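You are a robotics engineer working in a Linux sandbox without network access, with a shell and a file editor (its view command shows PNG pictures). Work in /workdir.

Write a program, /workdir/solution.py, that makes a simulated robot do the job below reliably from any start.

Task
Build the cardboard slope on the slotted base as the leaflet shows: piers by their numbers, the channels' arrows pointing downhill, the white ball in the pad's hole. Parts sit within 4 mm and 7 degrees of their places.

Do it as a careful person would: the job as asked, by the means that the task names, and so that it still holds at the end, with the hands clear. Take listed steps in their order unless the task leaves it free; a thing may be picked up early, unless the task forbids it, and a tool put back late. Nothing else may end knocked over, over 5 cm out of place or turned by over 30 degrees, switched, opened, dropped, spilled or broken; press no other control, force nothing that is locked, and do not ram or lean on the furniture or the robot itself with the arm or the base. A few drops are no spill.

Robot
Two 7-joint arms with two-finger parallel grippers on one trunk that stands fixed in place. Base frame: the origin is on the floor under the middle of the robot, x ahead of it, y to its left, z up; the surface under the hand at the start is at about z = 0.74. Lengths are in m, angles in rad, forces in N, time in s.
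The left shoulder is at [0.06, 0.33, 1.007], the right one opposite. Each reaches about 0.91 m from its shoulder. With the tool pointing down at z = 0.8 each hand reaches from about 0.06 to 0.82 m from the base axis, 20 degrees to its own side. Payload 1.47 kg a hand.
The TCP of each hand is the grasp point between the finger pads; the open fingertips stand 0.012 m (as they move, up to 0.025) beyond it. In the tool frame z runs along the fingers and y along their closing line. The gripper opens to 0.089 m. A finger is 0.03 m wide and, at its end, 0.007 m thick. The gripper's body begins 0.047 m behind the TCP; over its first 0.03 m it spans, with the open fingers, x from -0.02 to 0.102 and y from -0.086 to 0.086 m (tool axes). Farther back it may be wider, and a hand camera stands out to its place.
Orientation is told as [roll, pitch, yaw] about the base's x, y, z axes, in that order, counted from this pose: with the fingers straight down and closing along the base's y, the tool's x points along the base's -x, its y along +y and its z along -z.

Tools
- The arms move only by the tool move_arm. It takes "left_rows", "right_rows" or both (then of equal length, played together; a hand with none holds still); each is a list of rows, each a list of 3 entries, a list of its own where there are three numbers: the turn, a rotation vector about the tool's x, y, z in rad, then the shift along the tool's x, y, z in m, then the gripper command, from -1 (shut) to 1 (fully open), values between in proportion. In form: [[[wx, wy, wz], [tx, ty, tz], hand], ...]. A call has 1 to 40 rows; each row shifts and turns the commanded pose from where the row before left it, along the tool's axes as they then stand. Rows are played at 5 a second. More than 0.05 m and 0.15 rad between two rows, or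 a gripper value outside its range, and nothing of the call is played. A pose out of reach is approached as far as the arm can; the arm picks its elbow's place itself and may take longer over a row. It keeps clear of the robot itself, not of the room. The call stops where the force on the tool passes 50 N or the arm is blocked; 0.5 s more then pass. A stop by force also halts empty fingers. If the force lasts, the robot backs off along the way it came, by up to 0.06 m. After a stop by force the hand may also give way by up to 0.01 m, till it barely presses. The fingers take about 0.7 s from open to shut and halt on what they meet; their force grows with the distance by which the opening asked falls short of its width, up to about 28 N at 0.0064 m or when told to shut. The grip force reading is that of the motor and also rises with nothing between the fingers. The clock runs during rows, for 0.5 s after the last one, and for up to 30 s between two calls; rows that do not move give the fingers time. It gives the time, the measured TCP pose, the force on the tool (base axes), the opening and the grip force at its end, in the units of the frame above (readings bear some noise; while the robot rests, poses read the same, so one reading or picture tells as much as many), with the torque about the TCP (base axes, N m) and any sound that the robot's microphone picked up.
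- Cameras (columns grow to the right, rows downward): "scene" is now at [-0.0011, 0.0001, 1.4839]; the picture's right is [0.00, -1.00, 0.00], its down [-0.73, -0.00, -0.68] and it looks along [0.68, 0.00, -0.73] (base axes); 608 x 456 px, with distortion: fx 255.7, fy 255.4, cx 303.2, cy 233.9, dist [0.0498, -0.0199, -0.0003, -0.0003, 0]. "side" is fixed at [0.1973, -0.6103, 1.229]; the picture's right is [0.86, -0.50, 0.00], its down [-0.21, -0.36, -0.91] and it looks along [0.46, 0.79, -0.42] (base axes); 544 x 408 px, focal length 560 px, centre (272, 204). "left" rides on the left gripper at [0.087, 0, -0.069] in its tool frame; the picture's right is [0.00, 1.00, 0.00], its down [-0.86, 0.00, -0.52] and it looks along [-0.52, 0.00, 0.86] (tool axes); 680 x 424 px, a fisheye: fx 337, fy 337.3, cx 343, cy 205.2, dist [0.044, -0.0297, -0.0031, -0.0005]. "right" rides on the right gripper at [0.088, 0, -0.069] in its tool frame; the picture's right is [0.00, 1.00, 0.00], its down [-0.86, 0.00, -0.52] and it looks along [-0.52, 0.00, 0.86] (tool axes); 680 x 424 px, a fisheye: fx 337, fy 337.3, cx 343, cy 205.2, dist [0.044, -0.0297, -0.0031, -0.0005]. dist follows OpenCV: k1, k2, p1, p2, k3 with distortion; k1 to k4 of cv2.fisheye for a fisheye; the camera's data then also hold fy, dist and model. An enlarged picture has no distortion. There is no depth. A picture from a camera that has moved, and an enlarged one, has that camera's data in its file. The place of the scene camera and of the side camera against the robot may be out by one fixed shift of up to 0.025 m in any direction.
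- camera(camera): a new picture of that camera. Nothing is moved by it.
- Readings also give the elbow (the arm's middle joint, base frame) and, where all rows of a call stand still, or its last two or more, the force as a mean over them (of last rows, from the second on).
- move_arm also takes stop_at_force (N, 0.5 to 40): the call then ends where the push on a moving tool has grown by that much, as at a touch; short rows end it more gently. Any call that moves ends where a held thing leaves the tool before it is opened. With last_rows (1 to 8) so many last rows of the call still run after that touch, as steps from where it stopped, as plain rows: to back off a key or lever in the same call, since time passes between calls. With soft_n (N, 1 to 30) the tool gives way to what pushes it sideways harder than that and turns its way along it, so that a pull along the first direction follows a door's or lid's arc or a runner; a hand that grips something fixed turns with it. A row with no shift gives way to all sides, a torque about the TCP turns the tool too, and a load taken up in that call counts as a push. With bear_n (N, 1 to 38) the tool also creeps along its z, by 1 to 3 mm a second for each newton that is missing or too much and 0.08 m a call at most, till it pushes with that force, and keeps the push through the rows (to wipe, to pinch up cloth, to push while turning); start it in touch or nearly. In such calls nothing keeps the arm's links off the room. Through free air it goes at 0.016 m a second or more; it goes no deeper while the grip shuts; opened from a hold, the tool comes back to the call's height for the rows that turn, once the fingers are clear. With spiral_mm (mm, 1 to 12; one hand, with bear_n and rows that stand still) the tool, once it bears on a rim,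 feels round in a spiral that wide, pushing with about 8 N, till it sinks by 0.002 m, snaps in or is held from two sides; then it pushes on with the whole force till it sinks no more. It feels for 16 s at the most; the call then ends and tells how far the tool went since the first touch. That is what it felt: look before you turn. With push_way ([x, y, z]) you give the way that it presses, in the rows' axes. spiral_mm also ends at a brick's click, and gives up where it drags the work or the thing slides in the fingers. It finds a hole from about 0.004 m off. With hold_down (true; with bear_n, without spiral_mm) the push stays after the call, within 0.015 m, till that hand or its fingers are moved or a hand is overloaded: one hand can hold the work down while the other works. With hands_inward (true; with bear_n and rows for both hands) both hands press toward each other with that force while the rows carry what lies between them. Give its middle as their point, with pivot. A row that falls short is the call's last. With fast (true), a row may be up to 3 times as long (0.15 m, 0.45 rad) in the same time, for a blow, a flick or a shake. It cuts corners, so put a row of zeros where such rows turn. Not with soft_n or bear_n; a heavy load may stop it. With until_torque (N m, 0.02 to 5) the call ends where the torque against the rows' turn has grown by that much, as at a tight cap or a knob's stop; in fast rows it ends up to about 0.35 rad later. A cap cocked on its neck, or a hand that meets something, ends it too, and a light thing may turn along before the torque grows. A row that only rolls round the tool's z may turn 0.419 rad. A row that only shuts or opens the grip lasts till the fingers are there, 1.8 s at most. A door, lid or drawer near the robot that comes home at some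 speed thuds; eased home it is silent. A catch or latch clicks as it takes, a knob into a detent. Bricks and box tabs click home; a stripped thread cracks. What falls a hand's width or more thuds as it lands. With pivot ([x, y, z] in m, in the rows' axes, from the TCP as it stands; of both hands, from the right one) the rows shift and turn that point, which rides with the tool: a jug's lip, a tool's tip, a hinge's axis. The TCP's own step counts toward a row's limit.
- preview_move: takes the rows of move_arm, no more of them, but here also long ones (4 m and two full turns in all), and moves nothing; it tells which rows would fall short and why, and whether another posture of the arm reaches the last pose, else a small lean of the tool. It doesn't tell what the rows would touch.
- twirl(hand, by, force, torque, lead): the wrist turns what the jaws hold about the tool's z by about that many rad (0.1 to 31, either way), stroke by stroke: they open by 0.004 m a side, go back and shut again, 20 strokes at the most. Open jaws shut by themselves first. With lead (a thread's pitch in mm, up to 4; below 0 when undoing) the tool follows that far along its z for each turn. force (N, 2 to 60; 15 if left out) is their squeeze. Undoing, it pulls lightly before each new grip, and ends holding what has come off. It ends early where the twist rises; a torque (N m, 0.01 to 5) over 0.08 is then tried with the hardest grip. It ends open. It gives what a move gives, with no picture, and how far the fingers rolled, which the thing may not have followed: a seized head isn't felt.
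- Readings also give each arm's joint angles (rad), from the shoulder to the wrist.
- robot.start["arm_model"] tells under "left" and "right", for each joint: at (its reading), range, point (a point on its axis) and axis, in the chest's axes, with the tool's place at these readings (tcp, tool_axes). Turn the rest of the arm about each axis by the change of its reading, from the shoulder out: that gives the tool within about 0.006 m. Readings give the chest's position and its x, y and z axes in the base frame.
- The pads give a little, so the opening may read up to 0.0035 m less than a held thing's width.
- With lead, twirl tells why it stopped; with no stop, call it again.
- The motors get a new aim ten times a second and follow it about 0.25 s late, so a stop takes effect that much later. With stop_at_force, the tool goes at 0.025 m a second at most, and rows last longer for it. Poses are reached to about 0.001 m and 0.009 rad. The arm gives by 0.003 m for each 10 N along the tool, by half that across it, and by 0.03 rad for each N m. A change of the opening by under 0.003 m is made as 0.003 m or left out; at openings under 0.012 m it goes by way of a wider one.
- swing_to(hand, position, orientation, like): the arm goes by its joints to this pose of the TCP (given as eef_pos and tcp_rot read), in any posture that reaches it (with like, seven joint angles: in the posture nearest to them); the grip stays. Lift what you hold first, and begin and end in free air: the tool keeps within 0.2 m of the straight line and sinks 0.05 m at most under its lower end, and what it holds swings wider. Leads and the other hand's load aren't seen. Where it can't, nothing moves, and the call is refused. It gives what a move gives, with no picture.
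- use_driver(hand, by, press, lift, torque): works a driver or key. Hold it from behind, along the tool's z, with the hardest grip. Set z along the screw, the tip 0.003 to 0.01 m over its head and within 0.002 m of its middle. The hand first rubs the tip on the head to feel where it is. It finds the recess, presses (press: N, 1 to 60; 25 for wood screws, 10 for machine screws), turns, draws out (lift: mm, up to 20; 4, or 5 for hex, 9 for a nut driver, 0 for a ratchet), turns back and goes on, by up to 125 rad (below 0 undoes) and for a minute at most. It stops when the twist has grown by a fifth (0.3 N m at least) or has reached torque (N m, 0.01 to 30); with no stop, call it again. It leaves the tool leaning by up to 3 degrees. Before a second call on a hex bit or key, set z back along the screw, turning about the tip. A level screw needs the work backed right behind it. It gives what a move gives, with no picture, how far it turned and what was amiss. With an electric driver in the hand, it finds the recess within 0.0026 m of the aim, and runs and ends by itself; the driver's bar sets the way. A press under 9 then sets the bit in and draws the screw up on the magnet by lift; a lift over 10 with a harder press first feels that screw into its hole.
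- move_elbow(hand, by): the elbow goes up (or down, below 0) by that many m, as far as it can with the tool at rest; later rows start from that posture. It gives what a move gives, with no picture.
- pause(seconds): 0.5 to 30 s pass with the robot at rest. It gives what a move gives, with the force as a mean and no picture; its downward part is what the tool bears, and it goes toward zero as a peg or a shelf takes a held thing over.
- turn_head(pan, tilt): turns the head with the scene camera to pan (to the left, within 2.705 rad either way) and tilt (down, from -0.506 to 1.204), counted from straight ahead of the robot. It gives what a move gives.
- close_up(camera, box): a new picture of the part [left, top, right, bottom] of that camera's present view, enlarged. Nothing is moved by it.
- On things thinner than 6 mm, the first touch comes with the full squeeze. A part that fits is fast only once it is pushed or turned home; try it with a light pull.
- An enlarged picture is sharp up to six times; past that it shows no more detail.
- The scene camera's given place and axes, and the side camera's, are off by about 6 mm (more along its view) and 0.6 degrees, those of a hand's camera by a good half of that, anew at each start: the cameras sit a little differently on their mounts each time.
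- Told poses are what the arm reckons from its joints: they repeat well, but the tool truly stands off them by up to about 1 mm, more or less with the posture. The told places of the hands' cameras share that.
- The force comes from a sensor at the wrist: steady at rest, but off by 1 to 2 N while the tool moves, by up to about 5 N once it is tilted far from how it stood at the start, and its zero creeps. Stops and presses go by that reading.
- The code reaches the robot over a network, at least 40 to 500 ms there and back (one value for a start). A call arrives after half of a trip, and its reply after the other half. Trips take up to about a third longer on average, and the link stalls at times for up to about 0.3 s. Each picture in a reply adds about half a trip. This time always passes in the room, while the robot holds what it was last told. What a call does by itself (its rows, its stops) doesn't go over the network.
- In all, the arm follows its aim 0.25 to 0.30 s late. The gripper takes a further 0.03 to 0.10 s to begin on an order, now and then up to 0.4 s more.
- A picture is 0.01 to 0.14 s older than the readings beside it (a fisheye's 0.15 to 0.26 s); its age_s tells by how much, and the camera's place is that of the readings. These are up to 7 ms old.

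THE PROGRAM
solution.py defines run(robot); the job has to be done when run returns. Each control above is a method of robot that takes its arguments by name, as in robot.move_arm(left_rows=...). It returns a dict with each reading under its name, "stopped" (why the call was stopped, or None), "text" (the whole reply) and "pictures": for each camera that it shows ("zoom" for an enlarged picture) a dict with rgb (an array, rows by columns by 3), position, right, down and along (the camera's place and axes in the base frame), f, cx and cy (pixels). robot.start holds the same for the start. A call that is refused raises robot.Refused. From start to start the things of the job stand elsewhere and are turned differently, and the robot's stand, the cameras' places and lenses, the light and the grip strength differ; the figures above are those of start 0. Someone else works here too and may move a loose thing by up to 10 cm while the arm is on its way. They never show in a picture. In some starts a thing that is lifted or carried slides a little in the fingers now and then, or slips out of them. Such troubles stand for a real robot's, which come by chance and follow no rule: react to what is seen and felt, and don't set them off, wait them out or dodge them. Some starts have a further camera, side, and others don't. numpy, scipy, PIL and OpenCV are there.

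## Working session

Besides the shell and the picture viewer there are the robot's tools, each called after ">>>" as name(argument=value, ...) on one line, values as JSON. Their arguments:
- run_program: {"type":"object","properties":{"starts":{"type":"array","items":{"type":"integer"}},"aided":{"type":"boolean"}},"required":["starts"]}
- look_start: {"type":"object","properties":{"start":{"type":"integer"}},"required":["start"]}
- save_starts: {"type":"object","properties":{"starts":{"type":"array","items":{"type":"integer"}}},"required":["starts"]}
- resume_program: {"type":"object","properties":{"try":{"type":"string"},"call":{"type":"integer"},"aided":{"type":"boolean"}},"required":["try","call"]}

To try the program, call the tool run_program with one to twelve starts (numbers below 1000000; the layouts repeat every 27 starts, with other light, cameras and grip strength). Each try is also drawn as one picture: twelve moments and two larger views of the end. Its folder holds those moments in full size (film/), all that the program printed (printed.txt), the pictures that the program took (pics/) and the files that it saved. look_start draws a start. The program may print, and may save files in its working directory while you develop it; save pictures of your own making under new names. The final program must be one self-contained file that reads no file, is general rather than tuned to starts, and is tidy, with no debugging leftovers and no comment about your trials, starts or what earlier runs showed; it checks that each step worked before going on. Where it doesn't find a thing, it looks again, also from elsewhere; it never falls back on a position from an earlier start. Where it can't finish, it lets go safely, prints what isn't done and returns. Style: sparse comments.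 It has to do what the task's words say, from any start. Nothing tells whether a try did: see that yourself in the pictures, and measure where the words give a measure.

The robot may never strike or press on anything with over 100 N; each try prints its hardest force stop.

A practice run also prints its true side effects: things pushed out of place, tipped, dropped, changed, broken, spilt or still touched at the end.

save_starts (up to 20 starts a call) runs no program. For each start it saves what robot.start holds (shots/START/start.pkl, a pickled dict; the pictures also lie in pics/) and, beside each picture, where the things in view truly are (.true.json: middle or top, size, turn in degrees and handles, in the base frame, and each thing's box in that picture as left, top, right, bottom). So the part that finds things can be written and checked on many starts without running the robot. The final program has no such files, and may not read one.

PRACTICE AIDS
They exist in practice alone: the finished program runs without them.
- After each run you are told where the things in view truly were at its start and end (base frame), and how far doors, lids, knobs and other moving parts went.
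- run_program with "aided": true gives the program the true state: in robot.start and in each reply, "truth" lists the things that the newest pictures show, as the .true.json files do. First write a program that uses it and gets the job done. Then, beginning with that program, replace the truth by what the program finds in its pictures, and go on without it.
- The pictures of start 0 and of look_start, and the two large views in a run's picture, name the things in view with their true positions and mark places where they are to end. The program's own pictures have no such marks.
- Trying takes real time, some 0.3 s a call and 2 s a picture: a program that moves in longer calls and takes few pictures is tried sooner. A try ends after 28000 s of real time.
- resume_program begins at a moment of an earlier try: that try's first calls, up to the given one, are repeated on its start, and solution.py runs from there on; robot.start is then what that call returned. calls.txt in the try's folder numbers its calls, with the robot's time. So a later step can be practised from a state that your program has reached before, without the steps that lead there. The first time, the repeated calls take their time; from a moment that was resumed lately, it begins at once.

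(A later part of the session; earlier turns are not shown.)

```bash
cd /workdir; cat src/f_plan.py src/g_scene.py
```

```text
# A grip's tool is its pose in the part's axes.
Grip = collections.namedtuple("Grip", "cost tool width opening")
Plan = collections.namedtuple("Plan", "cost hand grip goal")
ALL_ROUND = range(-165, 195, 15)


def leaning(yaw, pitch, roll=0):
    """Tool axes that lean by roll across the closing line, and by pitch about it (degrees)."""
    return attitude(yaw * DEG) @ rot((roll * DEG, 0, 0)) @ rot((0, pitch * DEG, 0))


def pinch(cost, point, angles, beyond, width, margin):
    """The grip whose fingertips end so far beyond the point; lengths in mm."""
    tool = pose(np.array(point) * MM, leaning(*angles)) @ pose(UP * (beyond * MM - fingertip(width * MM)))
    return Grip(cost, tool, width * MM, (width + 2 * margin) * MM)


def dip(pitch, roll=0, width=0):
    """How far the lowest corner of the leaning fingertips lies under their middle, in mm."""
    return 13.5 * np.sin(abs(pitch) * DEG) + (width / 2 + 9) * np.sin(abs(roll) * DEG)


def card_grips(card):
    """By the faces, best over the top; and, for a card that has fallen over, by the sides."""
    top = card.boxes[0, 1, 2] / MM
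    for yaw, pitch, depth in itertools.product((90, -90), signed(0, 10, 20, 28, 35, 45), (30, 24, 18, 13)):
        yield pinch(abs(pitch) / 8 + (30 - depth) / 6, (0, 0, top - depth / 2), (yaw, pitch), depth / 2, 6, 7)
    for yaw, pitch, y, z in itertools.product((90, -90), ALL_ROUND, signed(0, 17), (top - 10, top / 2, 9)):
        yield pinch(10 + abs(pitch) / 20, (0, y, z), (yaw, pitch), 7, 6, 6)
    for yaw, pitch, z in itertools.product((0, 180), range(-170, 190, 10), (top - 10, top / 2, 12)):
        yield pinch(16, (0, 0, z), (yaw, pitch), 8, 52, 5)
        if 35 < abs(pitch) < 145:
            over = -np.sign(leaning(yaw, pitch)[0, 2]) * (dip(abs(pitch) - 90) - 2)
            for extra, margin in ((0, 5), (2, 2.5)):
                yield pinch(18 + extra, (over, 0, z), (yaw, pitch), 0, 52, margin)


def channel_grips(channel):
    """Across both walls, also with the hand rolled away from what stands beside it; or by one wall.

    A channel that has fallen over is taken between floor and wall tops, from underneath, or by a cleat."""
    for yaw, pitch, along in itertools.product((0, 180), signed(0, 8, 16, 24), signed(0, 15, 30, 50)):
        cost = abs(pitch) / 5 + (along / 22) ** 2
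        for extra, low, margin in ((0, 5, 6), (1, 5, 3), (2, 9.5, 3), (4, 9.5, 1.5)):
            yield pinch(cost + extra, (along, 0, max(low, 3 + dip(pitch))), (yaw, pitch), 0, 30, margin)
        for roll in signed(10, 18):
            yield pinch(cost + 20 + abs(roll) / 4, (along, 0, 2 + dip(pitch, roll, 33)), (yaw, pitch, roll), 0, 31.5, 4)
        for side in (-1, 1):
            yield pinch(cost + 30, (along, 13.5 * side, 11 + dip(pitch)), (yaw, pitch), 0, 3, 4)
            yield pinch(cost + 10, (along, 0, 12.5), (yaw, pitch, 90 * side), -4, 13, 4)
        yield pinch(cost + 10, (along, 0, 16 - dip(pitch)), (yaw, pitch, 180), 0, 30, 4)
    for yaw, pitch, along in itertools.product((90, -90), ALL_ROUND, signed(65)):
        if abs(pitch) >= 90:
            yield pinch(30, (along, 0, 5.5 - dip(pitch)), (yaw, pitch), 0, 9, 4)


def pad_grips(pad):
    for yaw, (extra, margin) in itertools.product(range(0, 360, 90), ((0, 6), (1, 3))):
        for pitch in signed(0, 10, 20):
            yield pinch(abs(pitch) / 3 + extra, (0, 0, 7 + dip(pitch)), (yaw, pitch), 0, 50, margin)
        for pitch in ALL_ROUND:
            height = 8 + (dip(pitch) - 5) * (1 if abs(pitch) < 90 else -1)
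            yield pinch(20 + dip(pitch) / 2 + extra, (0, 0, height), (yaw, pitch), 0, 50, margin)


def ball_grips(ball):
    """With a leaning hand, the ball sits toward the fingertips' lower corner; beside a wall, toward their side."""
    for yaw, pitch, (extra, beyond, margin) in itertools.product(range(0, 360, 10), signed(0, 12, 22, 32, 42, 52, 60),
                                                                 ((0, 5, 7), (1.5, 5, 3), (8, 3, 2.5))):
        excess = dip(pitch) + beyond * np.cos(pitch * DEG) - (BALL_RADIUS - 1.5)
        for aside in [excess / np.sin(pitch * DEG) if excess > 0 else 0] + signed(9) * (pitch == 0):
            point = leaning(yaw, pitch)[:, 0] * aside
            cost = abs(pitch) / 8 + abs(aside) / (5 if pitch else 1) + extra
            yield pinch(cost, point, (yaw, pitch), beyond, 2 * BALL_RADIUS, margin)


def presses(card):
    """Shut fingertips on the middle of a card that lies flat, as grips of no width."""
    place = card.middle + UP * (3 * MM + fingertip(0))
    return [Grip(0, inverse(card.frame) @ pose(place, attitude(yaw * DEG)), 0, 0) for yaw in range(0, 360, 30)]


@functools.lru_cache(maxsize=None)
def grips(shape):
    """The grips on a shape that leave it clear of the knuckles."""
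    maker = {CHANNEL: channel_grips, PAD: pad_grips, BALL: ball_grips}.get(shape, card_grips)
    return [grip for grip in maker(shape) if shape is BALL
            or box_distance(carry(inverse(grip.tool), shape.points[::3]), gripper_boxes(grip.width + 2 * MM)).min() > -MM]


def seat(name):
    """Where a part belongs, in the base's axes."""
    if name in SLOTS:
        return pose((SLOTS[name] * MM, 0, SLOT_FLOOR * MM))
    if name == "pad":
        return pose((PAD_AT * MM, 0, DECK * MM))
    if name == "ball":
        return pose((PAD_AT * MM, 0, (DECK + 16 + 6.9) * MM))
    high, low = (np.array([SLOTS[pier] + 3, 0, SLOT_FLOOR + HEIGHTS[pier] - NOTCH]) * MM for pier in PIERS_UNDER[name])
    slope = rot((0, np.arctan2(high[2] - low[2], low[0] - high[0]), 0))
    return pose((high + low) / 2, slope) @ pose((-2.5 * MM, 0, -6 * MM))


def like_turns(shape, holds):
    """For each hold, the turns that the part may have at its goal; a ball's leave the tool nearly upright."""
    if shape is not BALL:
        return np.repeat(shape.turns[:, None], len(holds), 1)
    backs = np.array([pose(axes=hold[:3, :3].T) for hold in holds])
    return np.array([pose(axes=leaning(yaw, pitch)) @ backs for pitch in signed(0, 10) for yaw in (0, 180)])


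def posture_cost(hand, frames):
    """Grows as the arm nears the end of its reach or of its wrist's turn, and as the tool leans."""
    length, spare, upright = stretch(hand, frames), np.pi - np.abs(wrist_turn(hand, frames)), -frames[..., 2, 2]
    wrist = frames[..., :3, 3] - 0.247 * frames[..., :3, 2]
    barred = (length > LONGEST_STRETCH) | (length < 0.27) | (spare < 0.32) | (upright < 0.49) | (wrist[..., 1] > 0.45)
    cost = (np.maximum(length - 0.595, 0) / 0.012) ** 2 + 3 * np.maximum(0.7 - spare, 0) + 4 * (1 - upright)
    return np.where(barred, np.inf, cost)


class Obstacles:
    """Things and clutter as clouds of points, to tell how near a gripper or a part comes to them."""

    def __init__(self, things, clutter):
        clouds = [carry(thing.frame, thing.shape.points) for thing in things]
        clouds.append(np.concatenate([clutter * (1, 1, 0) + UP * (TABLE + z * MM) for z in (4, 12, 20)]))
        self.owners = np.repeat(np.arange(len(clouds)), [len(cloud) for cloud in clouds])
        self.points = np.concatenate(clouds).astype(np.float32)
        self.count, self.known = len(clouds), {}

    def gaps(self, frame, boxes, far=0.03):
        """The distances, up to far, from the boxes at this frame to each obstacle."""
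        local = carry(inverse(frame).astype(np.float32), self.points)
        near = ((local > boxes[:, 0].min(0) - far) & (local < boxes[:, 1].max(0) + far)).all(1)
        gaps = np.full(self.count, far)
        np.minimum.at(gaps, self.owners[near], box_distance(local[near], boxes.astype(np.float32)))
        return gaps

    def crowding(self, frame, opening):
        """The cost of having the gripper there. It may brush or enclose another thing only as a last resort."""
        key = (*np.round(frame, 4).flat, opening)
        if lowest(frame, gripper_boxes(opening)) < TABLE + 0.6 * MM:
            return np.inf
            between = box(13, opening / 2 / MM, (-20, fingertip(opening) / MM))
            gaps = self.gaps(frame, np.r_[gripper_boxes(opening), [between]], 0.008) / MM
            costs = np.maximum(6 - gaps, 0) ** 2 / 8 + (gaps < 0.6) * (60 - 10 * gaps)
            self.known[key] = np.inf if gaps.min() < -4 else costs.sum()


def lowered(frame, shape):
    return shifted(frame, UP * (TABLE - lowest(frame, shape.boxes)))


def tipped(stages):
    """Stages on the table for a part that the hand can't turn all the way; let go there, it falls into place."""
    goals = {}
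    for spot in [spot for spot in stages if spot.carrier is None][:12]:
        for axis, angle in itertools.product(np.flatnonzero(np.abs(spot.frame[2, :3]) < 0.5), signed(50, 65, 90)):
            middle = pose(spot.shape.middle)
            frame = spot.frame @ middle @ pose(axes=rot(np.eye(3)[axis] * angle * DEG)) @ inverse(middle)
            goals[spot.at(lowered(frame, spot.shape))] = stages[spot] + (angle / 20) ** 2
    return goals


def slides(card, obstacles):
    """Where a card that lies flat can be slid to; the more room it has there, the less that costs."""
    goals = {}
    for angle in range(0, 360, 30):
        frames = [shifted(card.frame, rot(UP * angle * DEG)[:, 0] * way) for way in np.linspace(0.01, 0.05, 5)]
        rooms = [obstacles.gaps(frame, card.shape.boxes).min() for frame in frames]
        if min(rooms) > 0:
            goals[card.at(frames[-1])] = 90 - rooms[-1] / MM
    return goals


def cost_of(plan):
    return plan.cost if plan else np.inf


def best_plan(part, goals, obstacles, failed=(), limit=np.inf, choice=None):
    """The cheapest hand and grip that take the part to one of the goals, which come with costs of their own."""
    if not goals:
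        return None
    choice, spots = choice or grips(part.shape), list(goals)
    holds = np.array([grip.tool for grip in choice])
    starts, turns = part.frame @ holds, like_turns(part.shape, holds)
    ends = np.array([spot.frame @ turns @ holds for spot in spots]).reshape(-1, *turns.shape)
    costs = np.array([posture_cost(hand, starts) + posture_cost(hand, ends)
                      + 0.2 * np.abs(wrist_turn(hand, ends) - wrist_turn(hand, starts)) for hand in HANDS])
    costs += np.array([grip.cost for grip in choice]) + np.array(list(goals.values()))[:, None, None]
    for hand, tool in failed:
        costs[HANDS.index(hand)] += 10 * (np.abs(starts - tool).max((1, 2)) < 0.12)
    best, at_start = Plan(limit, None, None, None), {}
    for h, s, t, g in zip(*np.unravel_index(costs.argsort(None), costs.shape)):
        cost, grip = costs[h, s, t, g], choice[g]
        if cost >= best.cost:
            break
        if g not in at_start:
            at_start[g] = obstacles.crowding(starts[g], grip.opening)
        if cost + at_start[g] < best.cost:
            cost += at_start[g] + obstacles.crowding(ends[s, t, g], grip.width + LET_GO)
            if cost < best.cost:
                best = Plan(cost, HANDS[h], grip, spots[s].at(spots[s].own @ turns[t, g], spots[s].carrier))
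    return best if best.hand else None


PIERS = ("pier 1", "pier 2", "pier 3", "pier 4")
ORDER = (*PIERS, "pad", "backstop", "lower channel", "upper channel", "ball")
SHAPES = {"base": BASE, "holder": HOLDER, "leaflet 1": LEAFLET, "leaflet 2": LEAFLET, "pad": PAD,
          "lower channel": CHANNEL, "upper channel": CHANNEL, "ball": BALL, **CARDS}
# By shape: the yaws and the area to search, and the fit that a wide picture has to give.
SEARCHES = {BASE: ((-130, -49, 1.5), np.array([(0.42, -0.25), (0.78, 0.3)]), 0.6),
            LEAFLET: ((-110, -69, 1.5), np.array([(0.65, -0.8), (1.0, 0.3)]), 0.55),
            HOLDER: ((-180, 0, 3), BENCH, 0.45), PAD: ((0, 90, 6), BENCH, 0.33), CHANNEL: ((0, 180, 3), BENCH, 0.3)}


class Scene:
    """What is known of the table: the things by name, and the clutter that is none of them."""

    def __init__(self):
        self.things = {name: Thing(name, shape, flat(*BENCH.mean(0))) for name, shape in SHAPES.items()}
        self.clutter = np.zeros((0, 3))

    def __getitem__(self, name):
        return self.things[name]

    def others(self, *things):
        return [thing for thing in self.things.values()
                if thing not in things and thing.known and getattr(thing.carrier, "known", True)]

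    def riders(self, carrier):
        return [thing for thing in self.things.values() if thing.known and thing.carrier is carrier]

    def twins(self, thing):
        return [other for other in self.others(thing) if other.shape is thing.shape]

    def obstacles(self, *things):
        return Obstacles(self.others(*things), self.clutter)

    def seat(self, part):
        return part.at(seat(part.name), self["base"])

    def slots(self, part):
        return [part.at(slot, self["holder"]) for slot in HOLDER_SLOTS if part.name in CARDS and self["holder"].known]

    def missing(self):
        """The parts that are yet to be built in, in the leaflet's order."""
        if GIVEN_UP: return [self[name] for name in ORDER if self[name] not in self.riders(self["base"]) and name not in GIVEN_UP]  #DBG
        return [self[name] for name in ORDER if self[name] not in self.riders(self["base"])]

    def seek(self, thing, view):
        """Poses for the thing, upright on the table, but for those where its twin is known to be."""
        others, twins = self.others(thing), self.twins(thing)
        if thing.shape is BALL:
            return [ball for ball in search_ball(view, others) if ball.fit > 0.43]
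        if thing.shape not in SEARCHES:
            return []
        yaws, area, needed = SEARCHES[thing.shape]
        return [found for found in search(view, thing, yaws, area, others) if found.fit > needed
                and all(twin.distance(found.middle) > 0.005 for twin in twins)
                and all(np.linalg.norm(twin.middle - found.middle) > 0.3 for twin in twins if twin.shape is LEAFLET)]

    def rest(self, part):
        """Takes a part that was found nearly in a slot, in its seat or flat on the table to be just there."""
        for spot in [self.seat(part)] + self.slots(part):
            if part.is_at(spot, 5 if part.shape is BALL else 3):
                part.put(spot)
                return
        axes, middle = part.frame[:3, :3], part.middle
        upright = np.abs(axes[2]).argmax()
        tilt = np.cross(axes[:, upright] * np.sign(axes[2, upright]), UP)
        height = TABLE + (part.shape.high - part.shape.middle)[upright]
        if part.shape is not BALL and np.linalg.norm(tilt) < 4 * DEG and middle[2] < height + 3 * MM:
            part.frame = pose((*middle[:2], height), rot(tilt) @ axes) @ pose(-part.shape.middle)

    def clearings(self, part, obstacles):
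        """Poses for the part on the table beside the base, those with the most room first."""
        lying = pose(axes=rot((0, 90 * DEG * (part.name in CARDS), 0))) @ pose(-part.shape.middle)
        places = carry(self["base"].frame, list(itertools.product((-0.2, -0.1, 0, 0.1, 0.2), (-0.11, 0.11), (0,))))
        frames = [lowered(flat(x, y, yaw * DEG) @ lying, part.shape) for x, y, _ in places for yaw in range(0, 360, 45)]
        rooms = [obstacles.gaps(frame, part.shape.boxes, 0.05).min() - 0.02 * abs(frame[1, 3]) for frame in frames]
        return [part.at(frames[k]) for k in np.argsort(rooms)[::-1][:32] if rooms[k] > 0.008]

    def topmost(self, part):
        """The part itself, or else one that lies over it and has to go first."""
        lifted = np.concatenate([carry(shifted(part.frame, UP * rise), part.shape.points) for rise in (0.01, 0.02)])
        for other in self.others(part):
            if other.name in ORDER and other.middle[2] > part.middle[2] and other.distance(lifted).min() < -MM:
                return part if part.shape is BALL else self.topmost(other)
        return part

    def plan(self, part, failed, aside=False):
        """The next transfer of a part: to its seat, or to a spot from which it is easier to take there."""
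        obstacles, seated = self.obstacles(part), {self.seat(part): 0}
        plan = None if aside else best_plan(part, seated, obstacles, failed)
        if cost_of(plan) < 36:
            return plan
        free = [slot for slot in self.slots(part) if obstacles.gaps(shifted(slot.frame, UP * 0.02), part.shape.boxes).min() > 0.004]
        onward = {spot: best_plan(spot, seated, obstacles, limit=36) for spot in free + self.clearings(part, obstacles)}
        stages = {spot: 15 + second.cost for spot, second in onward.items() if second}
        plan = best_plan(part, stages, obstacles, failed, cost_of(plan)) or plan
        if cost_of(plan) > 60 and part.shape is not BALL:
            plan = best_plan(part, tipped(stages), obstacles, failed, cost_of(plan)) or plan
        if part.lies_flat:
            plan = best_plan(part, slides(part, obstacles), obstacles, failed, cost_of(plan), presses(part)) or plan
        return plan

    def next_plan(self, failed):
        """The next transfer in the leaflet's present step. A pier that is hard to take waits for the other piers."""
        plans = []
        for wanted in [part for part in self.missing() if part.name in PIERS] or self.missing()[:1]:
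            part = self.topmost(wanted)
            plans.append(self.plan(part, failed[part], aside=part is not wanted))
            if cost_of(plans[-1]) < 100:
                break
        return min(plans, key=cost_of)

    def name_channels(self):
        """Swaps the two loose channels if each is then handier for its place."""
        pair = self["lower channel"], self["upper channel"]

        def cost(channel, part):
            obstacles = self.obstacles(channel, *pair[:part is pair[1]], part)
            return min(cost_of(best_plan(channel, {self.seat(part): 0}, obstacles)), 100)

        if sum(map(cost, pair[::-1], pair)) < sum(map(cost, pair, pair)):
            pair[0].own, pair[1].own = pair[1].own, pair[0].own
```

```bash
cd /workdir; cat src/b_shapes.py src/e_arm.py
```

```text
LIGHT, RED, YELLOW, BROWN, BEVEL, EITHER = range(6)


def stroke(a, b, darker, facing=UP, tone=LIGHT, spacing=3.0):
    """Samples of an edge from a to b (mm), as rows of place, tangent, darker side, tone, face normal."""
    a, b = np.array(a, float), np.array(b, float)
    count = max(1, round(np.linalg.norm(b - a) / spacing) - 1)
    along = (np.arange(count) + 1.0) / (count + 1)
    return [np.r_[(a + t * (b - a)) * MM, unit(b - a), darker, tone, facing] for t in along]


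def polygon(corners, z, spacing=3.0):
    """The edges of a level figure that is dark inside if its corners run clockwise."""
    corners = np.c_[np.reshape(corners, (-1, 2)), np.full(np.size(corners) // 2, z)]
    return [row for a, b in zip(corners, np.roll(corners, -1, 0))
            for row in stroke(a, b, np.cross(unit(b - a), UP), spacing=spacing)]


def ring(inner, outer, z):
    angles = np.arange(24) * 15 * DEG
    circle = np.c_[np.cos(angles), np.sin(angles)] / np.cos(7.5 * DEG)
    return polygon(circle * inner, z) + polygon(circle[::-1] * outer, z)


class Shape:
    """A part as boxes, with the edges that a camera can find on it."""

    def __init__(self, boxes, tone=None, marks=(), radius=None, folds=1):
        self.boxes = np.array(boxes)
        self.turns = np.array([pose(axes=rot(UP * 2 * np.pi * k / folds)) for k in range(folds)])
        self.tone, self.radius = tone, radius
        self.marks = np.array(marks).reshape(-1, 13)
        self.rim = self._rim() if tone is not None else np.zeros((0, 12))
        self.low, self.high = self.boxes[:, 0].min(0), self.boxes[:, 1].max(0)
        self.middle = (self.low + self.high) / 2
        self.corners = np.array([list(itertools.product(*b.T)) for b in self.boxes])
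        self.points = surface_points(self.boxes, 8 * MM if len(self.boxes) > 20 else 4 * MM)
        self.enough = 20 if radius else max(25, len(self.edges(UP)) * 3 // 10)

    def _rim(self):
        rows, eye = [], np.eye(3)
        for corners, axis in itertools.product(self.boxes, range(3)):
            i, j = (axis + 1) % 3, (axis + 2) % 3
            length = corners[1, axis] - corners[0, axis]
            count = max(2, int(length / (2.5 * MM)))
            for a, b, k in itertools.product((0, 1), (0, 1), range(count)):
                point = np.zeros(3)
                point[[i, j]] = corners[a, i], corners[b, j]
                point[axis] = corners[0, axis] + length * (k + 1) / (count + 1)
                rows.append(np.r_[point, eye[axis], eye[i] * (2 * a - 1), eye[j] * (2 * b - 1)])
        rows = np.array(rows)
        for a, b in ((1, 1), (1, -1), (-1, 1)):
            beside = rows[:, :3] + 0.1 * MM * (a * rows[:, 6:9] + b * rows[:, 9:12])
            rows = rows[box_distance(beside, self.boxes) > 0]
        return rows

    def edges(self, eye):
        """Edge samples seen from eye (own axes): place, tangent, the side where the tone falls, tone."""
        if self.radius:
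            sight = unit(eye)
            first = unit(np.cross(sight, (0.3, 0.5, 0.8)))
            angles = np.arange(48)[:, None] * 7.5 * DEG
            out = np.cos(angles) * first + np.sin(angles) * np.cross(sight, first)
            sine = self.radius / np.linalg.norm(eye)
            points = self.radius * (out * np.sqrt(1 - sine ** 2) + sight * sine)
            return np.c_[points, np.cross(sight, out), out, np.full(48, EITHER)][out[:, 2] > -0.06]
        marks = self.marks[(unit(eye - self.marks[:, :3]) * self.marks[:, 10:]).sum(1) > 0.2, :10]
        sight = eye - self.rim[:, :3]
        rim = self.rim[((sight * self.rim[:, 6:9]).sum(1) > 0) != ((sight * self.rim[:, 9:12]).sum(1) > 0)]
        outline = np.c_[rim[:, :6], rim[:, 6:9] + rim[:, 9:12], np.full(len(rim), self.tone or 0)]
        outside = outline[:, :3] + 1.5 * MM * across(outline, eye)
        rows = np.r_[marks, outline[np.isinf(first_hit(eye, outside, self.boxes))]]
        return rows[first_hit(eye, rows[:, :3], self.boxes) > 0.997]


def across(rows, eye):
    """For each edge sample, the way to its darker side, square to the line of sight."""
    ways = unit(np.cross(rows[:, 3:6], rows[:, :3] - eye))
    return ways * np.sign((ways * rows[:, 6:9]).sum(1))[:, None]


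# Measures of the kit in mm. The base's x runs downhill, a channel's along its arrows.
DECK, SLOT_FLOOR, NOTCH, BALL_RADIUS = 18.0, 6.0, 10.0, 9.5
SLOTS = {"pier 1": -170.0, "pier 2": -60.0, "pier 3": -10.0, "pier 4": 100.0, "backstop": 185.3}
HEIGHTS = {"pier 1": 104.0, "pier 2": 88.0, "pier 3": 61.0, "pier 4": 45.0, "backstop": 60.0}
HOLDER_SLOTS = [pose((x * MM, 0, SLOT_FLOOR * MM)) for x in (-80, -40, 0, 40, 80)]
PIERS_UNDER = {"upper channel": ("pier 1", "pier 2"), "lower channel": ("pier 3", "pier 4")}
PAD_AT = 148.0
DIGITS = (
    (-162.3, -23.4, -162.3, -21, -158.2, -21, -158.2, -9.5, -162.2, -11.7, -162.3, -9.3, -158.2, -6.6,
     -154.9, -6.6, -154.9, -20.9, -151.1, -21, -151.1, -23.4),
    (-52.3, -23.4, -52.3, -21.2, -51.5, -19.4, -45.6, -13.7, -44.3, -11.5, -44.7, -9.6, -46.3, -8.8, -48.2, -9.3,
     -49.3, -11.2, -52, -11.1, -51.6, -8.7, -48.8, -6.6, -45.5, -6.4, -43.2, -7, -41.1, -9.8, -41.4, -13,
     -48.6, -20.7, -40.9, -20.7, -40.9, -23.3),
    (2.5, -23.5, -0.8, -22, -2.3, -19, 0.7, -18.6, 2.9, -21, 5.8, -20.4, 6.4, -17.6, 4.8, -16.2, 2, -16, 2, -13.8,
     5.1, -13, 5.9, -10.4, 3.8, -8.7, 0.9, -11, -1.9, -10.8, 0, -7, 5.1, -6.3, 9, -8.8, 8.8, -12.7, 5.9, -14.8,
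     9.1, -16.5, 9.6, -19.5, 7.6, -22.8),
    (87.7, -23.4, 87.6, -19.9, 80, -19.9, 80, -17.5, 87, -6.6, 90.7, -6.6, 90.7, -17.4, 93.1, -17.5, 93.1, -19.8,
     90.7, -19.9, 90.7, -23.4))
ARROW = np.array([(-25, -1.2), (-25, 1.2), (18, 1.2), (10, 6), (11, 8), (25.5, 1), (25.5, -1), (11, -8), (10, -6),
                  (18, -1.2)])
BARBS = np.array([(x + 11.5 + t * 6, side * (6.5 - t * 3), 9) for x in (-38, 38) for side in (-1, 1)
                  for t in (0, 0.5, 1)]) * MM


def base_shape():
    boxes = [box(200, 36, (0, DECK)), box(226, 13, (0, 8))]
    marks = polygon((-200, -36.1, 200, -36.1, 200, 36.1, -200, 36.1), DECK, 6.0)
    for side in (-1, 1):
        boxes += [box((PAD_AT + 26 * side, PAD_AT + 29.2 * side), 29.2, (DECK, DECK + 5)),
                  box((PAD_AT - 26, PAD_AT + 26), (26 * side, 29.2 * side), (DECK, DECK + 5))]
        for x in SLOTS.values():
            marks += stroke((x + 3.8 * side, -27, DECK), (x + 3.8 * side, 27, DECK), (-side, 0, 0), tone=BEVEL)
            marks += stroke((x - 3, 26.75 * side, DECK), (x + 3, 26.75 * side, DECK), (0, -side, 0), spacing=2.0)
    return Shape(boxes, marks=marks + [row for digit in DIGITS for row in polygon(digit, DECK, 2.0)])


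def card_shape(height, notch):
    ears = [box(3, (side * 17, side * 26), (height - notch, height)) for side in (-1, 1) if notch]
    return Shape([box(3, 26, (0, height - notch))] + ears, RED, folds=2)


def leaflet_shape():
    """A tent of two boards, as a stack of steps; its front foot lies along x and it rises toward y."""
    facing = unit(np.array([0, -265, 96.5]))
    steps = [box(210, (96.5 * z / 265, 193 - 96.5 * z / 265), (z - 12, z)) for z in range(10, 265, 10)]
    marks = stroke((-210, 0, 0.5), (210, 0, 0.5), (0, -1, 0), facing, spacing=8.0)
    for side in (-1, 1):
        marks += stroke((210 * side, 0, 0), (210 * side, 29, 80), (side, 0, 0), facing, spacing=8.0)
    return Shape(steps, marks=marks)


BASE, LEAFLET = base_shape(), leaflet_shape()
HOLDER = Shape([box(100, 36, (0, DECK))], YELLOW, folds=2)
CARDS = {name: card_shape(height, NOTCH * (name != "backstop")) for name, height in HEIGHTS.items()}
CHANNEL = Shape([box(85, 15, (6, 9)), box(85, (12, 15), (9, 19)), box(85, (-15, -12), (9, 19)),
                 box((60.5, 69.5), 13, (0, 6)), box((-69.5, -60.5), 13, (0, 6))],
                RED, polygon(ARROW - (38, 0), 9) + polygon(ARROW + (38, 0), 9))
PAD = Shape([box(25, 25, (0, 16))], RED, ring(10.8, 12.5, 16) + ring(18.9, 20.5, 16), folds=4)
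BALL = Shape([box(7.5, 7.5, 7.5)], radius=BALL_RADIUS * MM)


def fingertip(opening):
    """How far the fingertips stand beyond the TCP."""
    return np.interp(opening, [0, 0.015, 0.03, 0.05, 0.07, 0.089], [24.6, 25.1, 24.7, 22.6, 18.7, 12.3]) * MM


@functools.lru_cache(maxsize=256)
def gripper_boxes(opening):
    tip, half = fingertip(opening) / MM, opening / 2 / MM
    knuckle = np.interp(opening, [0, 0.022, 0.045, 0.089], [52, 60, 69, 86])
    boxes = []
    for side in (-1, 1):
        boxes += [box(13, (side * half, side * (half + 7)), (tip - 42, tip)),
                  box(16, (side * half, side * (half + 7)), (tip - 42, tip - 3)),
                  box(10, (side * half, side * (half + 14)), (tip - 42, tip - 9)),
                  box(15, (side * max(half - 8, 0), side * (half + 17)), (-47, tip - 42)),
                  box(8, (side * half, side * (half + 32)), (-47, tip - 52)),
                  box(8, (side * half, side * knuckle), (-85, tip - 60))]
    return np.array(boxes + [box((-22, 33), 54, (-110, -46)), box((-55, -22), 16, (-120, -72)),
                             box(46, 46, (-260, -110)), box((72, 105), 14, (-90, -56))])


class Thing:
    """A shape at a pose, on its own or riding on a carrier. If it isn't known, the pose is where it was last."""

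    def __init__(self, name, shape, own, carrier=None):
        self.name, self.shape, self.own, self.carrier = name, shape, own, carrier
        self.fit, self.known = 0.0, False

    @property
    def frame(self):
        return self.own if self.carrier is None else self.carrier.frame @ self.own

    @frame.setter
    def frame(self, frame):
        self.own = frame if self.carrier is None else inverse(self.carrier.frame) @ frame

    @property
    def middle(self):
        return carry(self.frame, self.shape.middle)

    @property
    def level(self):
        """Whether it lies on the table with one of its axes upright."""
        return np.abs(self.frame[2, :3]).max() > 0.9995 and lowest(self.frame, self.shape.boxes) < TABLE + 2.5 * MM

    @property
    def lies_flat(self):
        return self.name in CARDS and self.level and self.middle[2] < TABLE + 6 * MM

    def at(self, own, carrier=None):
        return Thing(self.name, self.shape, own, carrier)

    def put(self, spot, known=True):
        self.own, self.carrier, self.known = spot.own, spot.carrier, known
        if self.shape is BALL:
            self.frame = pose(self.middle)

    def offset(self, spot):
        """The step from the spot's middle to the thing's, by the nearest of the poses that look the same."""
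        middle = pose(self.shape.middle)
        steps = [difference(spot.frame @ middle, self.frame @ turn @ middle) for turn in self.shape.turns]
        return min(steps, key=lambda step: np.linalg.norm(step[3:])) * np.repeat((1, self.shape is not BALL), 3)

    def is_at(self, spot, shift=3, turn=4):
        return bool(np.all(np.abs(self.offset(spot)) < play(shift, turn)))

    def distance(self, points):
        return box_distance(carry(inverse(self.frame), points), self.shape.boxes)

    def hits(self, eye, points):
        back = inverse(self.frame)
        return first_hit(carry(back, eye), carry(back, points), self.shape.boxes)


class Setback(Exception):
    """A step didn't work out, so the part is tried again."""


class Stuck(Exception):
    """The job can't be finished."""


def attitude(yaw, lean=(0, 0)):
    """Tool axes: fingers down, turned by yaw, then leant by a level rotation vector."""
    return rot((*lean, 0)) @ rot(UP * yaw) @ POINTING_DOWN


def yaw_and_lean(axes):
    lean = unit(np.cross(-UP, axes[:, 2])) * np.arccos(np.clip(-axes[2, 2], -1, 1))
    return yaw_of(rot(-lean) @ axes @ POINTING_DOWN), lean[:2]


SHOULDERS = {"left": np.array([0.06, 0.33, 1.007]), "right": np.array([0.06, -0.33, 1.007])}
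WIDEST, LET_GO = 0.089, 0.01
LONGEST_STRETCH = 0.628


def azimuth(hand, point):
    return np.arctan2(point[1] - SHOULDERS[hand][1], point[0] - SHOULDERS[hand][0])


def arm_line(hand, frames):
    """The way from the shoulder to the tool's axis at the wrist, along the tool's x, y and z."""
    x, y, z = np.einsum("...ji,...j->i...", frames[..., :3, :3], frames[..., :3, 3] - SHOULDERS[hand])
    return x, y, z - 0.247


def stretch(hand, frames):
    """How far the wrist joint is from the shoulder."""
    x, y, z = arm_line(hand, frames)
    return np.hypot(np.hypot(x, y) - 0.076, z)


def wrist_turn(hand, frames):
    """How far the wrist is turned from the middle of its range, with the elbow up; it rises with the tool's yaw."""
    x, y, _ = arm_line(hand, frames)
    return np.arctan2(y, x)


def path(hand, start, goal, shift, turn):
    """Poses from start to goal, in steps of at most shift and turn, the way round that the wrist can go."""
    (yaw, lean), (goal_yaw, goal_lean) = yaw_and_lean(start[:3, :3]), yaw_and_lean(goal[:3, :3])
    swing = (goal_yaw - yaw + np.pi) % (2 * np.pi) - np.pi
    side = 1 if hand == "left" else -1
    turns = [(side * wrist_turn(hand, frame) + np.pi + 0.3) % (2 * np.pi) for frame in (start, goal)]
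    swing += 2 * np.pi * np.round((side * (turns[1] - turns[0]) - swing) / (2 * np.pi))
    way = goal[:3, 3] - start[:3, 3]
    count = int(np.ceil(max(np.linalg.norm(way) / shift, (abs(swing) + np.linalg.norm(goal_lean - lean)) / turn, 1)))
    return [pose(start[:3, 3] + t * way, attitude(yaw + t * swing, lean + t * (goal_lean - lean)))
            for t in np.arange(1, count + 1) / count]


def within_reach(hand, frame):
    """The pose, drawn toward the shoulder if the arm would be at full stretch."""
    excess = max(stretch(hand, frame) - LONGEST_STRETCH - 0.006, 0)
    return shifted(frame, 1.05 * excess * unit((SHOULDERS[hand] + 0.247 * frame[:3, 2] - frame[:3, 3]) * (1, 1, 0)))


def way_out(frame):
    """The steepest way up that keeps both fingers beside what is between them, per metre of rise."""
    way = UP - frame[:3, 1] * frame[2, 1]
    return way / way[2]


def nearest_on(frames, point):
    """The pose along a line of poses that is nearest to the point, and the row that it lies in."""
    poses = [nudged(a, t * difference(a, b)) for a, b in zip(frames, frames[1:]) for t in np.linspace(0, 1, 11)]
    index = np.argmin([np.linalg.norm(frame[:3, 3] - point) for frame in poses])
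    return poses[index], index // 11


class Arm:
    """One arm with its gripper and camera. The frame is where its tool is, the aim where it was told to be."""

    def __init__(self, rig, hand):
        self.rig, self.hand = rig, hand
        self.side = 1 if hand == "left" else -1
        self.aim, self.opening, self.part = self.frame, WIDEST, None
        self.lens = Lens()
        self.sight = View(rig.readings["pictures"][hand], self.lens)
        self.mount = inverse(self.frame) @ self.sight.told

    def reading(self, name):
        return np.array(self.rig.readings[f"{self.hand}_{name}"])

    @property
    def frame(self):
        axes = Rotation.from_euler("xyz", self.reading("tcp_rot")).as_matrix() @ POINTING_DOWN
        return pose(self.reading("eef_pos"), axes)

    @property
    def width(self):
        return float(self.reading("grip_width"))

    @property
    def grips_something(self):
        return self.width > self.opening + 1.2 * MM and self.reading("grasp_force") > 3

    def load(self):
        """The gripper and what it holds, each as a pose in the tool's axes with its boxes."""
        held = [(self.part.own, self.part.shape.boxes)] if self.part else []
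        return [(np.eye(4), gripper_boxes(max(self.width, self.opening)))] + held

    def rows(self, frames):
        grip = float(np.clip(2 * self.opening / WIDEST - 1, -1, 1))
        steps = [difference(a, b) for a, b in zip(frames, frames[1:])]
        return [[step[3:].tolist(), step[:3].tolist(), grip] for step in steps]

    def move(self, *goals, shift=0.03, turn=0.13, **options):
        """Goes through the goals; returns why it was stopped on the way, or None."""
        route = [self.aim]
        for goal in goals:
            route += path(self.hand, route[-1], goal, shift, turn)
        for first in range(0, len(route) - 1, 40):
            frames = [self.aim] + route[first + 1:first + 41]
            stopped = self.rig.call("move_arm", **{self.hand + "_rows": self.rows(frames)}, **options)["stopped"]
            reached, row = nearest_on(frames, self.frame[:3, 3])
            self.aim = reached if stopped else frames[-1]
            miss = np.abs(difference(self.aim, self.frame))
            if np.any(miss > play(2.5, 1.5)) or "bear_n" in options or "measured one" in (stopped or ""):
                self.aim = self.frame
            if self.part and not self.grips_something:
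                part, self.part = self.part, None
                part.put(part.at(frames[max(row - 4, 0)] @ part.own), known=False)
                raise Setback(f"the {part.name} slipped from the fingers")
            if stopped:
                return stopped
            if np.any(miss > play(15, 5)) and "bear_n" not in options:
                raise Setback(f"the {self.hand} arm fell short")
        return None

    def go(self, *goals, **options):
        stopped = self.move(*goals, **options)
        if stopped:
            raise Setback(f"the {self.hand} arm was stopped: {stopped}")

    def step(self, by, **options):
        return self.move(shifted(self.aim, by), **options)

    def settle(self, goal, point):
        """Corrects the aim, in free air, till that point of the tool is where the goal has it."""
        if np.abs(difference(self.frame, goal)[3:]).max() > 0.6 * DEG:
            self.move(goal @ inverse(self.frame) @ self.aim, shift=0.01)
        for _ in range(3):
            miss = (carry(goal, point) - carry(self.frame, point)) / MM
            if np.all(np.abs(miss) < (0.65, 0.65, 1.5)):
                break
            self.step(np.round(miss - 0.1 * np.sign(miss)) * MM, shift=0.01)

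    def grip(self, opening):
        self.opening = max(opening, 0)
        self.move(self.aim)

    def release(self, spot, known=True):
        self.part.put(spot, known)
        self.part = None
        self.grip(self.width + LET_GO)
        self.back_off()

    def back_off(self):
        self.step(way_out(self.aim) * 0.035, shift=0.007)

    def swing(self, frame, last_joint):
        """Goes by its joints to the pose, with the elbow up; if that is refused, it goes there in a line."""
        like = [float(angle) for angle in (-self.side * azimuth(self.hand, frame[:3, 3]), 0.2, 0, 1.7, 0, 1.3, last_joint)]
        angles = Rotation.from_matrix(frame[:3, :3] @ POINTING_DOWN).as_euler("xyz")
        try:
            self.rig.call("swing_to", hand=self.hand, position=frame[:3, 3].tolist(), orientation=angles.tolist(), like=like)
            self.aim = self.frame
        except Setback:
            log("NOTE swing refused")  #DBG
            self.go(frame)

    def look(self, point=None, radius=None):
        """The camera's whole picture, or an enlarged one of so much about a point."""
        if radius is None:
            reply = self.rig.robot.camera(camera=self.hand)
        else:
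            self.sight.told = self.frame @ self.mount
            half = np.clip(self.sight.focal[0] * np.arctan2(radius, np.linalg.norm(point - self.sight.eye)), 55, 200)
            middle = np.clip(self.sight.project(point), half, self.sight.size - half)
            frame = [int(edge) for edge in np.r_[middle - half, middle + half]]
            reply = self.rig.robot.close_up(camera=self.hand, box=frame)
        picture = reply["pictures"][self.hand if radius is None else "zoom"]
        view = View(picture, self.lens, [(arm.frame, gripper_boxes(arm.width)) for arm in self.rig.arms])
        keep_view(self.hand, picture, view, reply)  #DBG
        return view


class Rig:
    def __init__(self, robot):
        self.robot, self.readings = robot, robot.start
        self.readings = prepare(robot) or self.readings  #DBG
        self.arms = [Arm(self, hand) for hand in HANDS]

    def call(self, control, **arguments):
        try:
            self.readings = getattr(self.robot, control)(**arguments)
        except self.robot.Refused as refusal:
            raise Setback(f"{control} was refused: {refusal}") from refusal
        log_call(self, control, arguments)  #DBG
        return self.readings
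```

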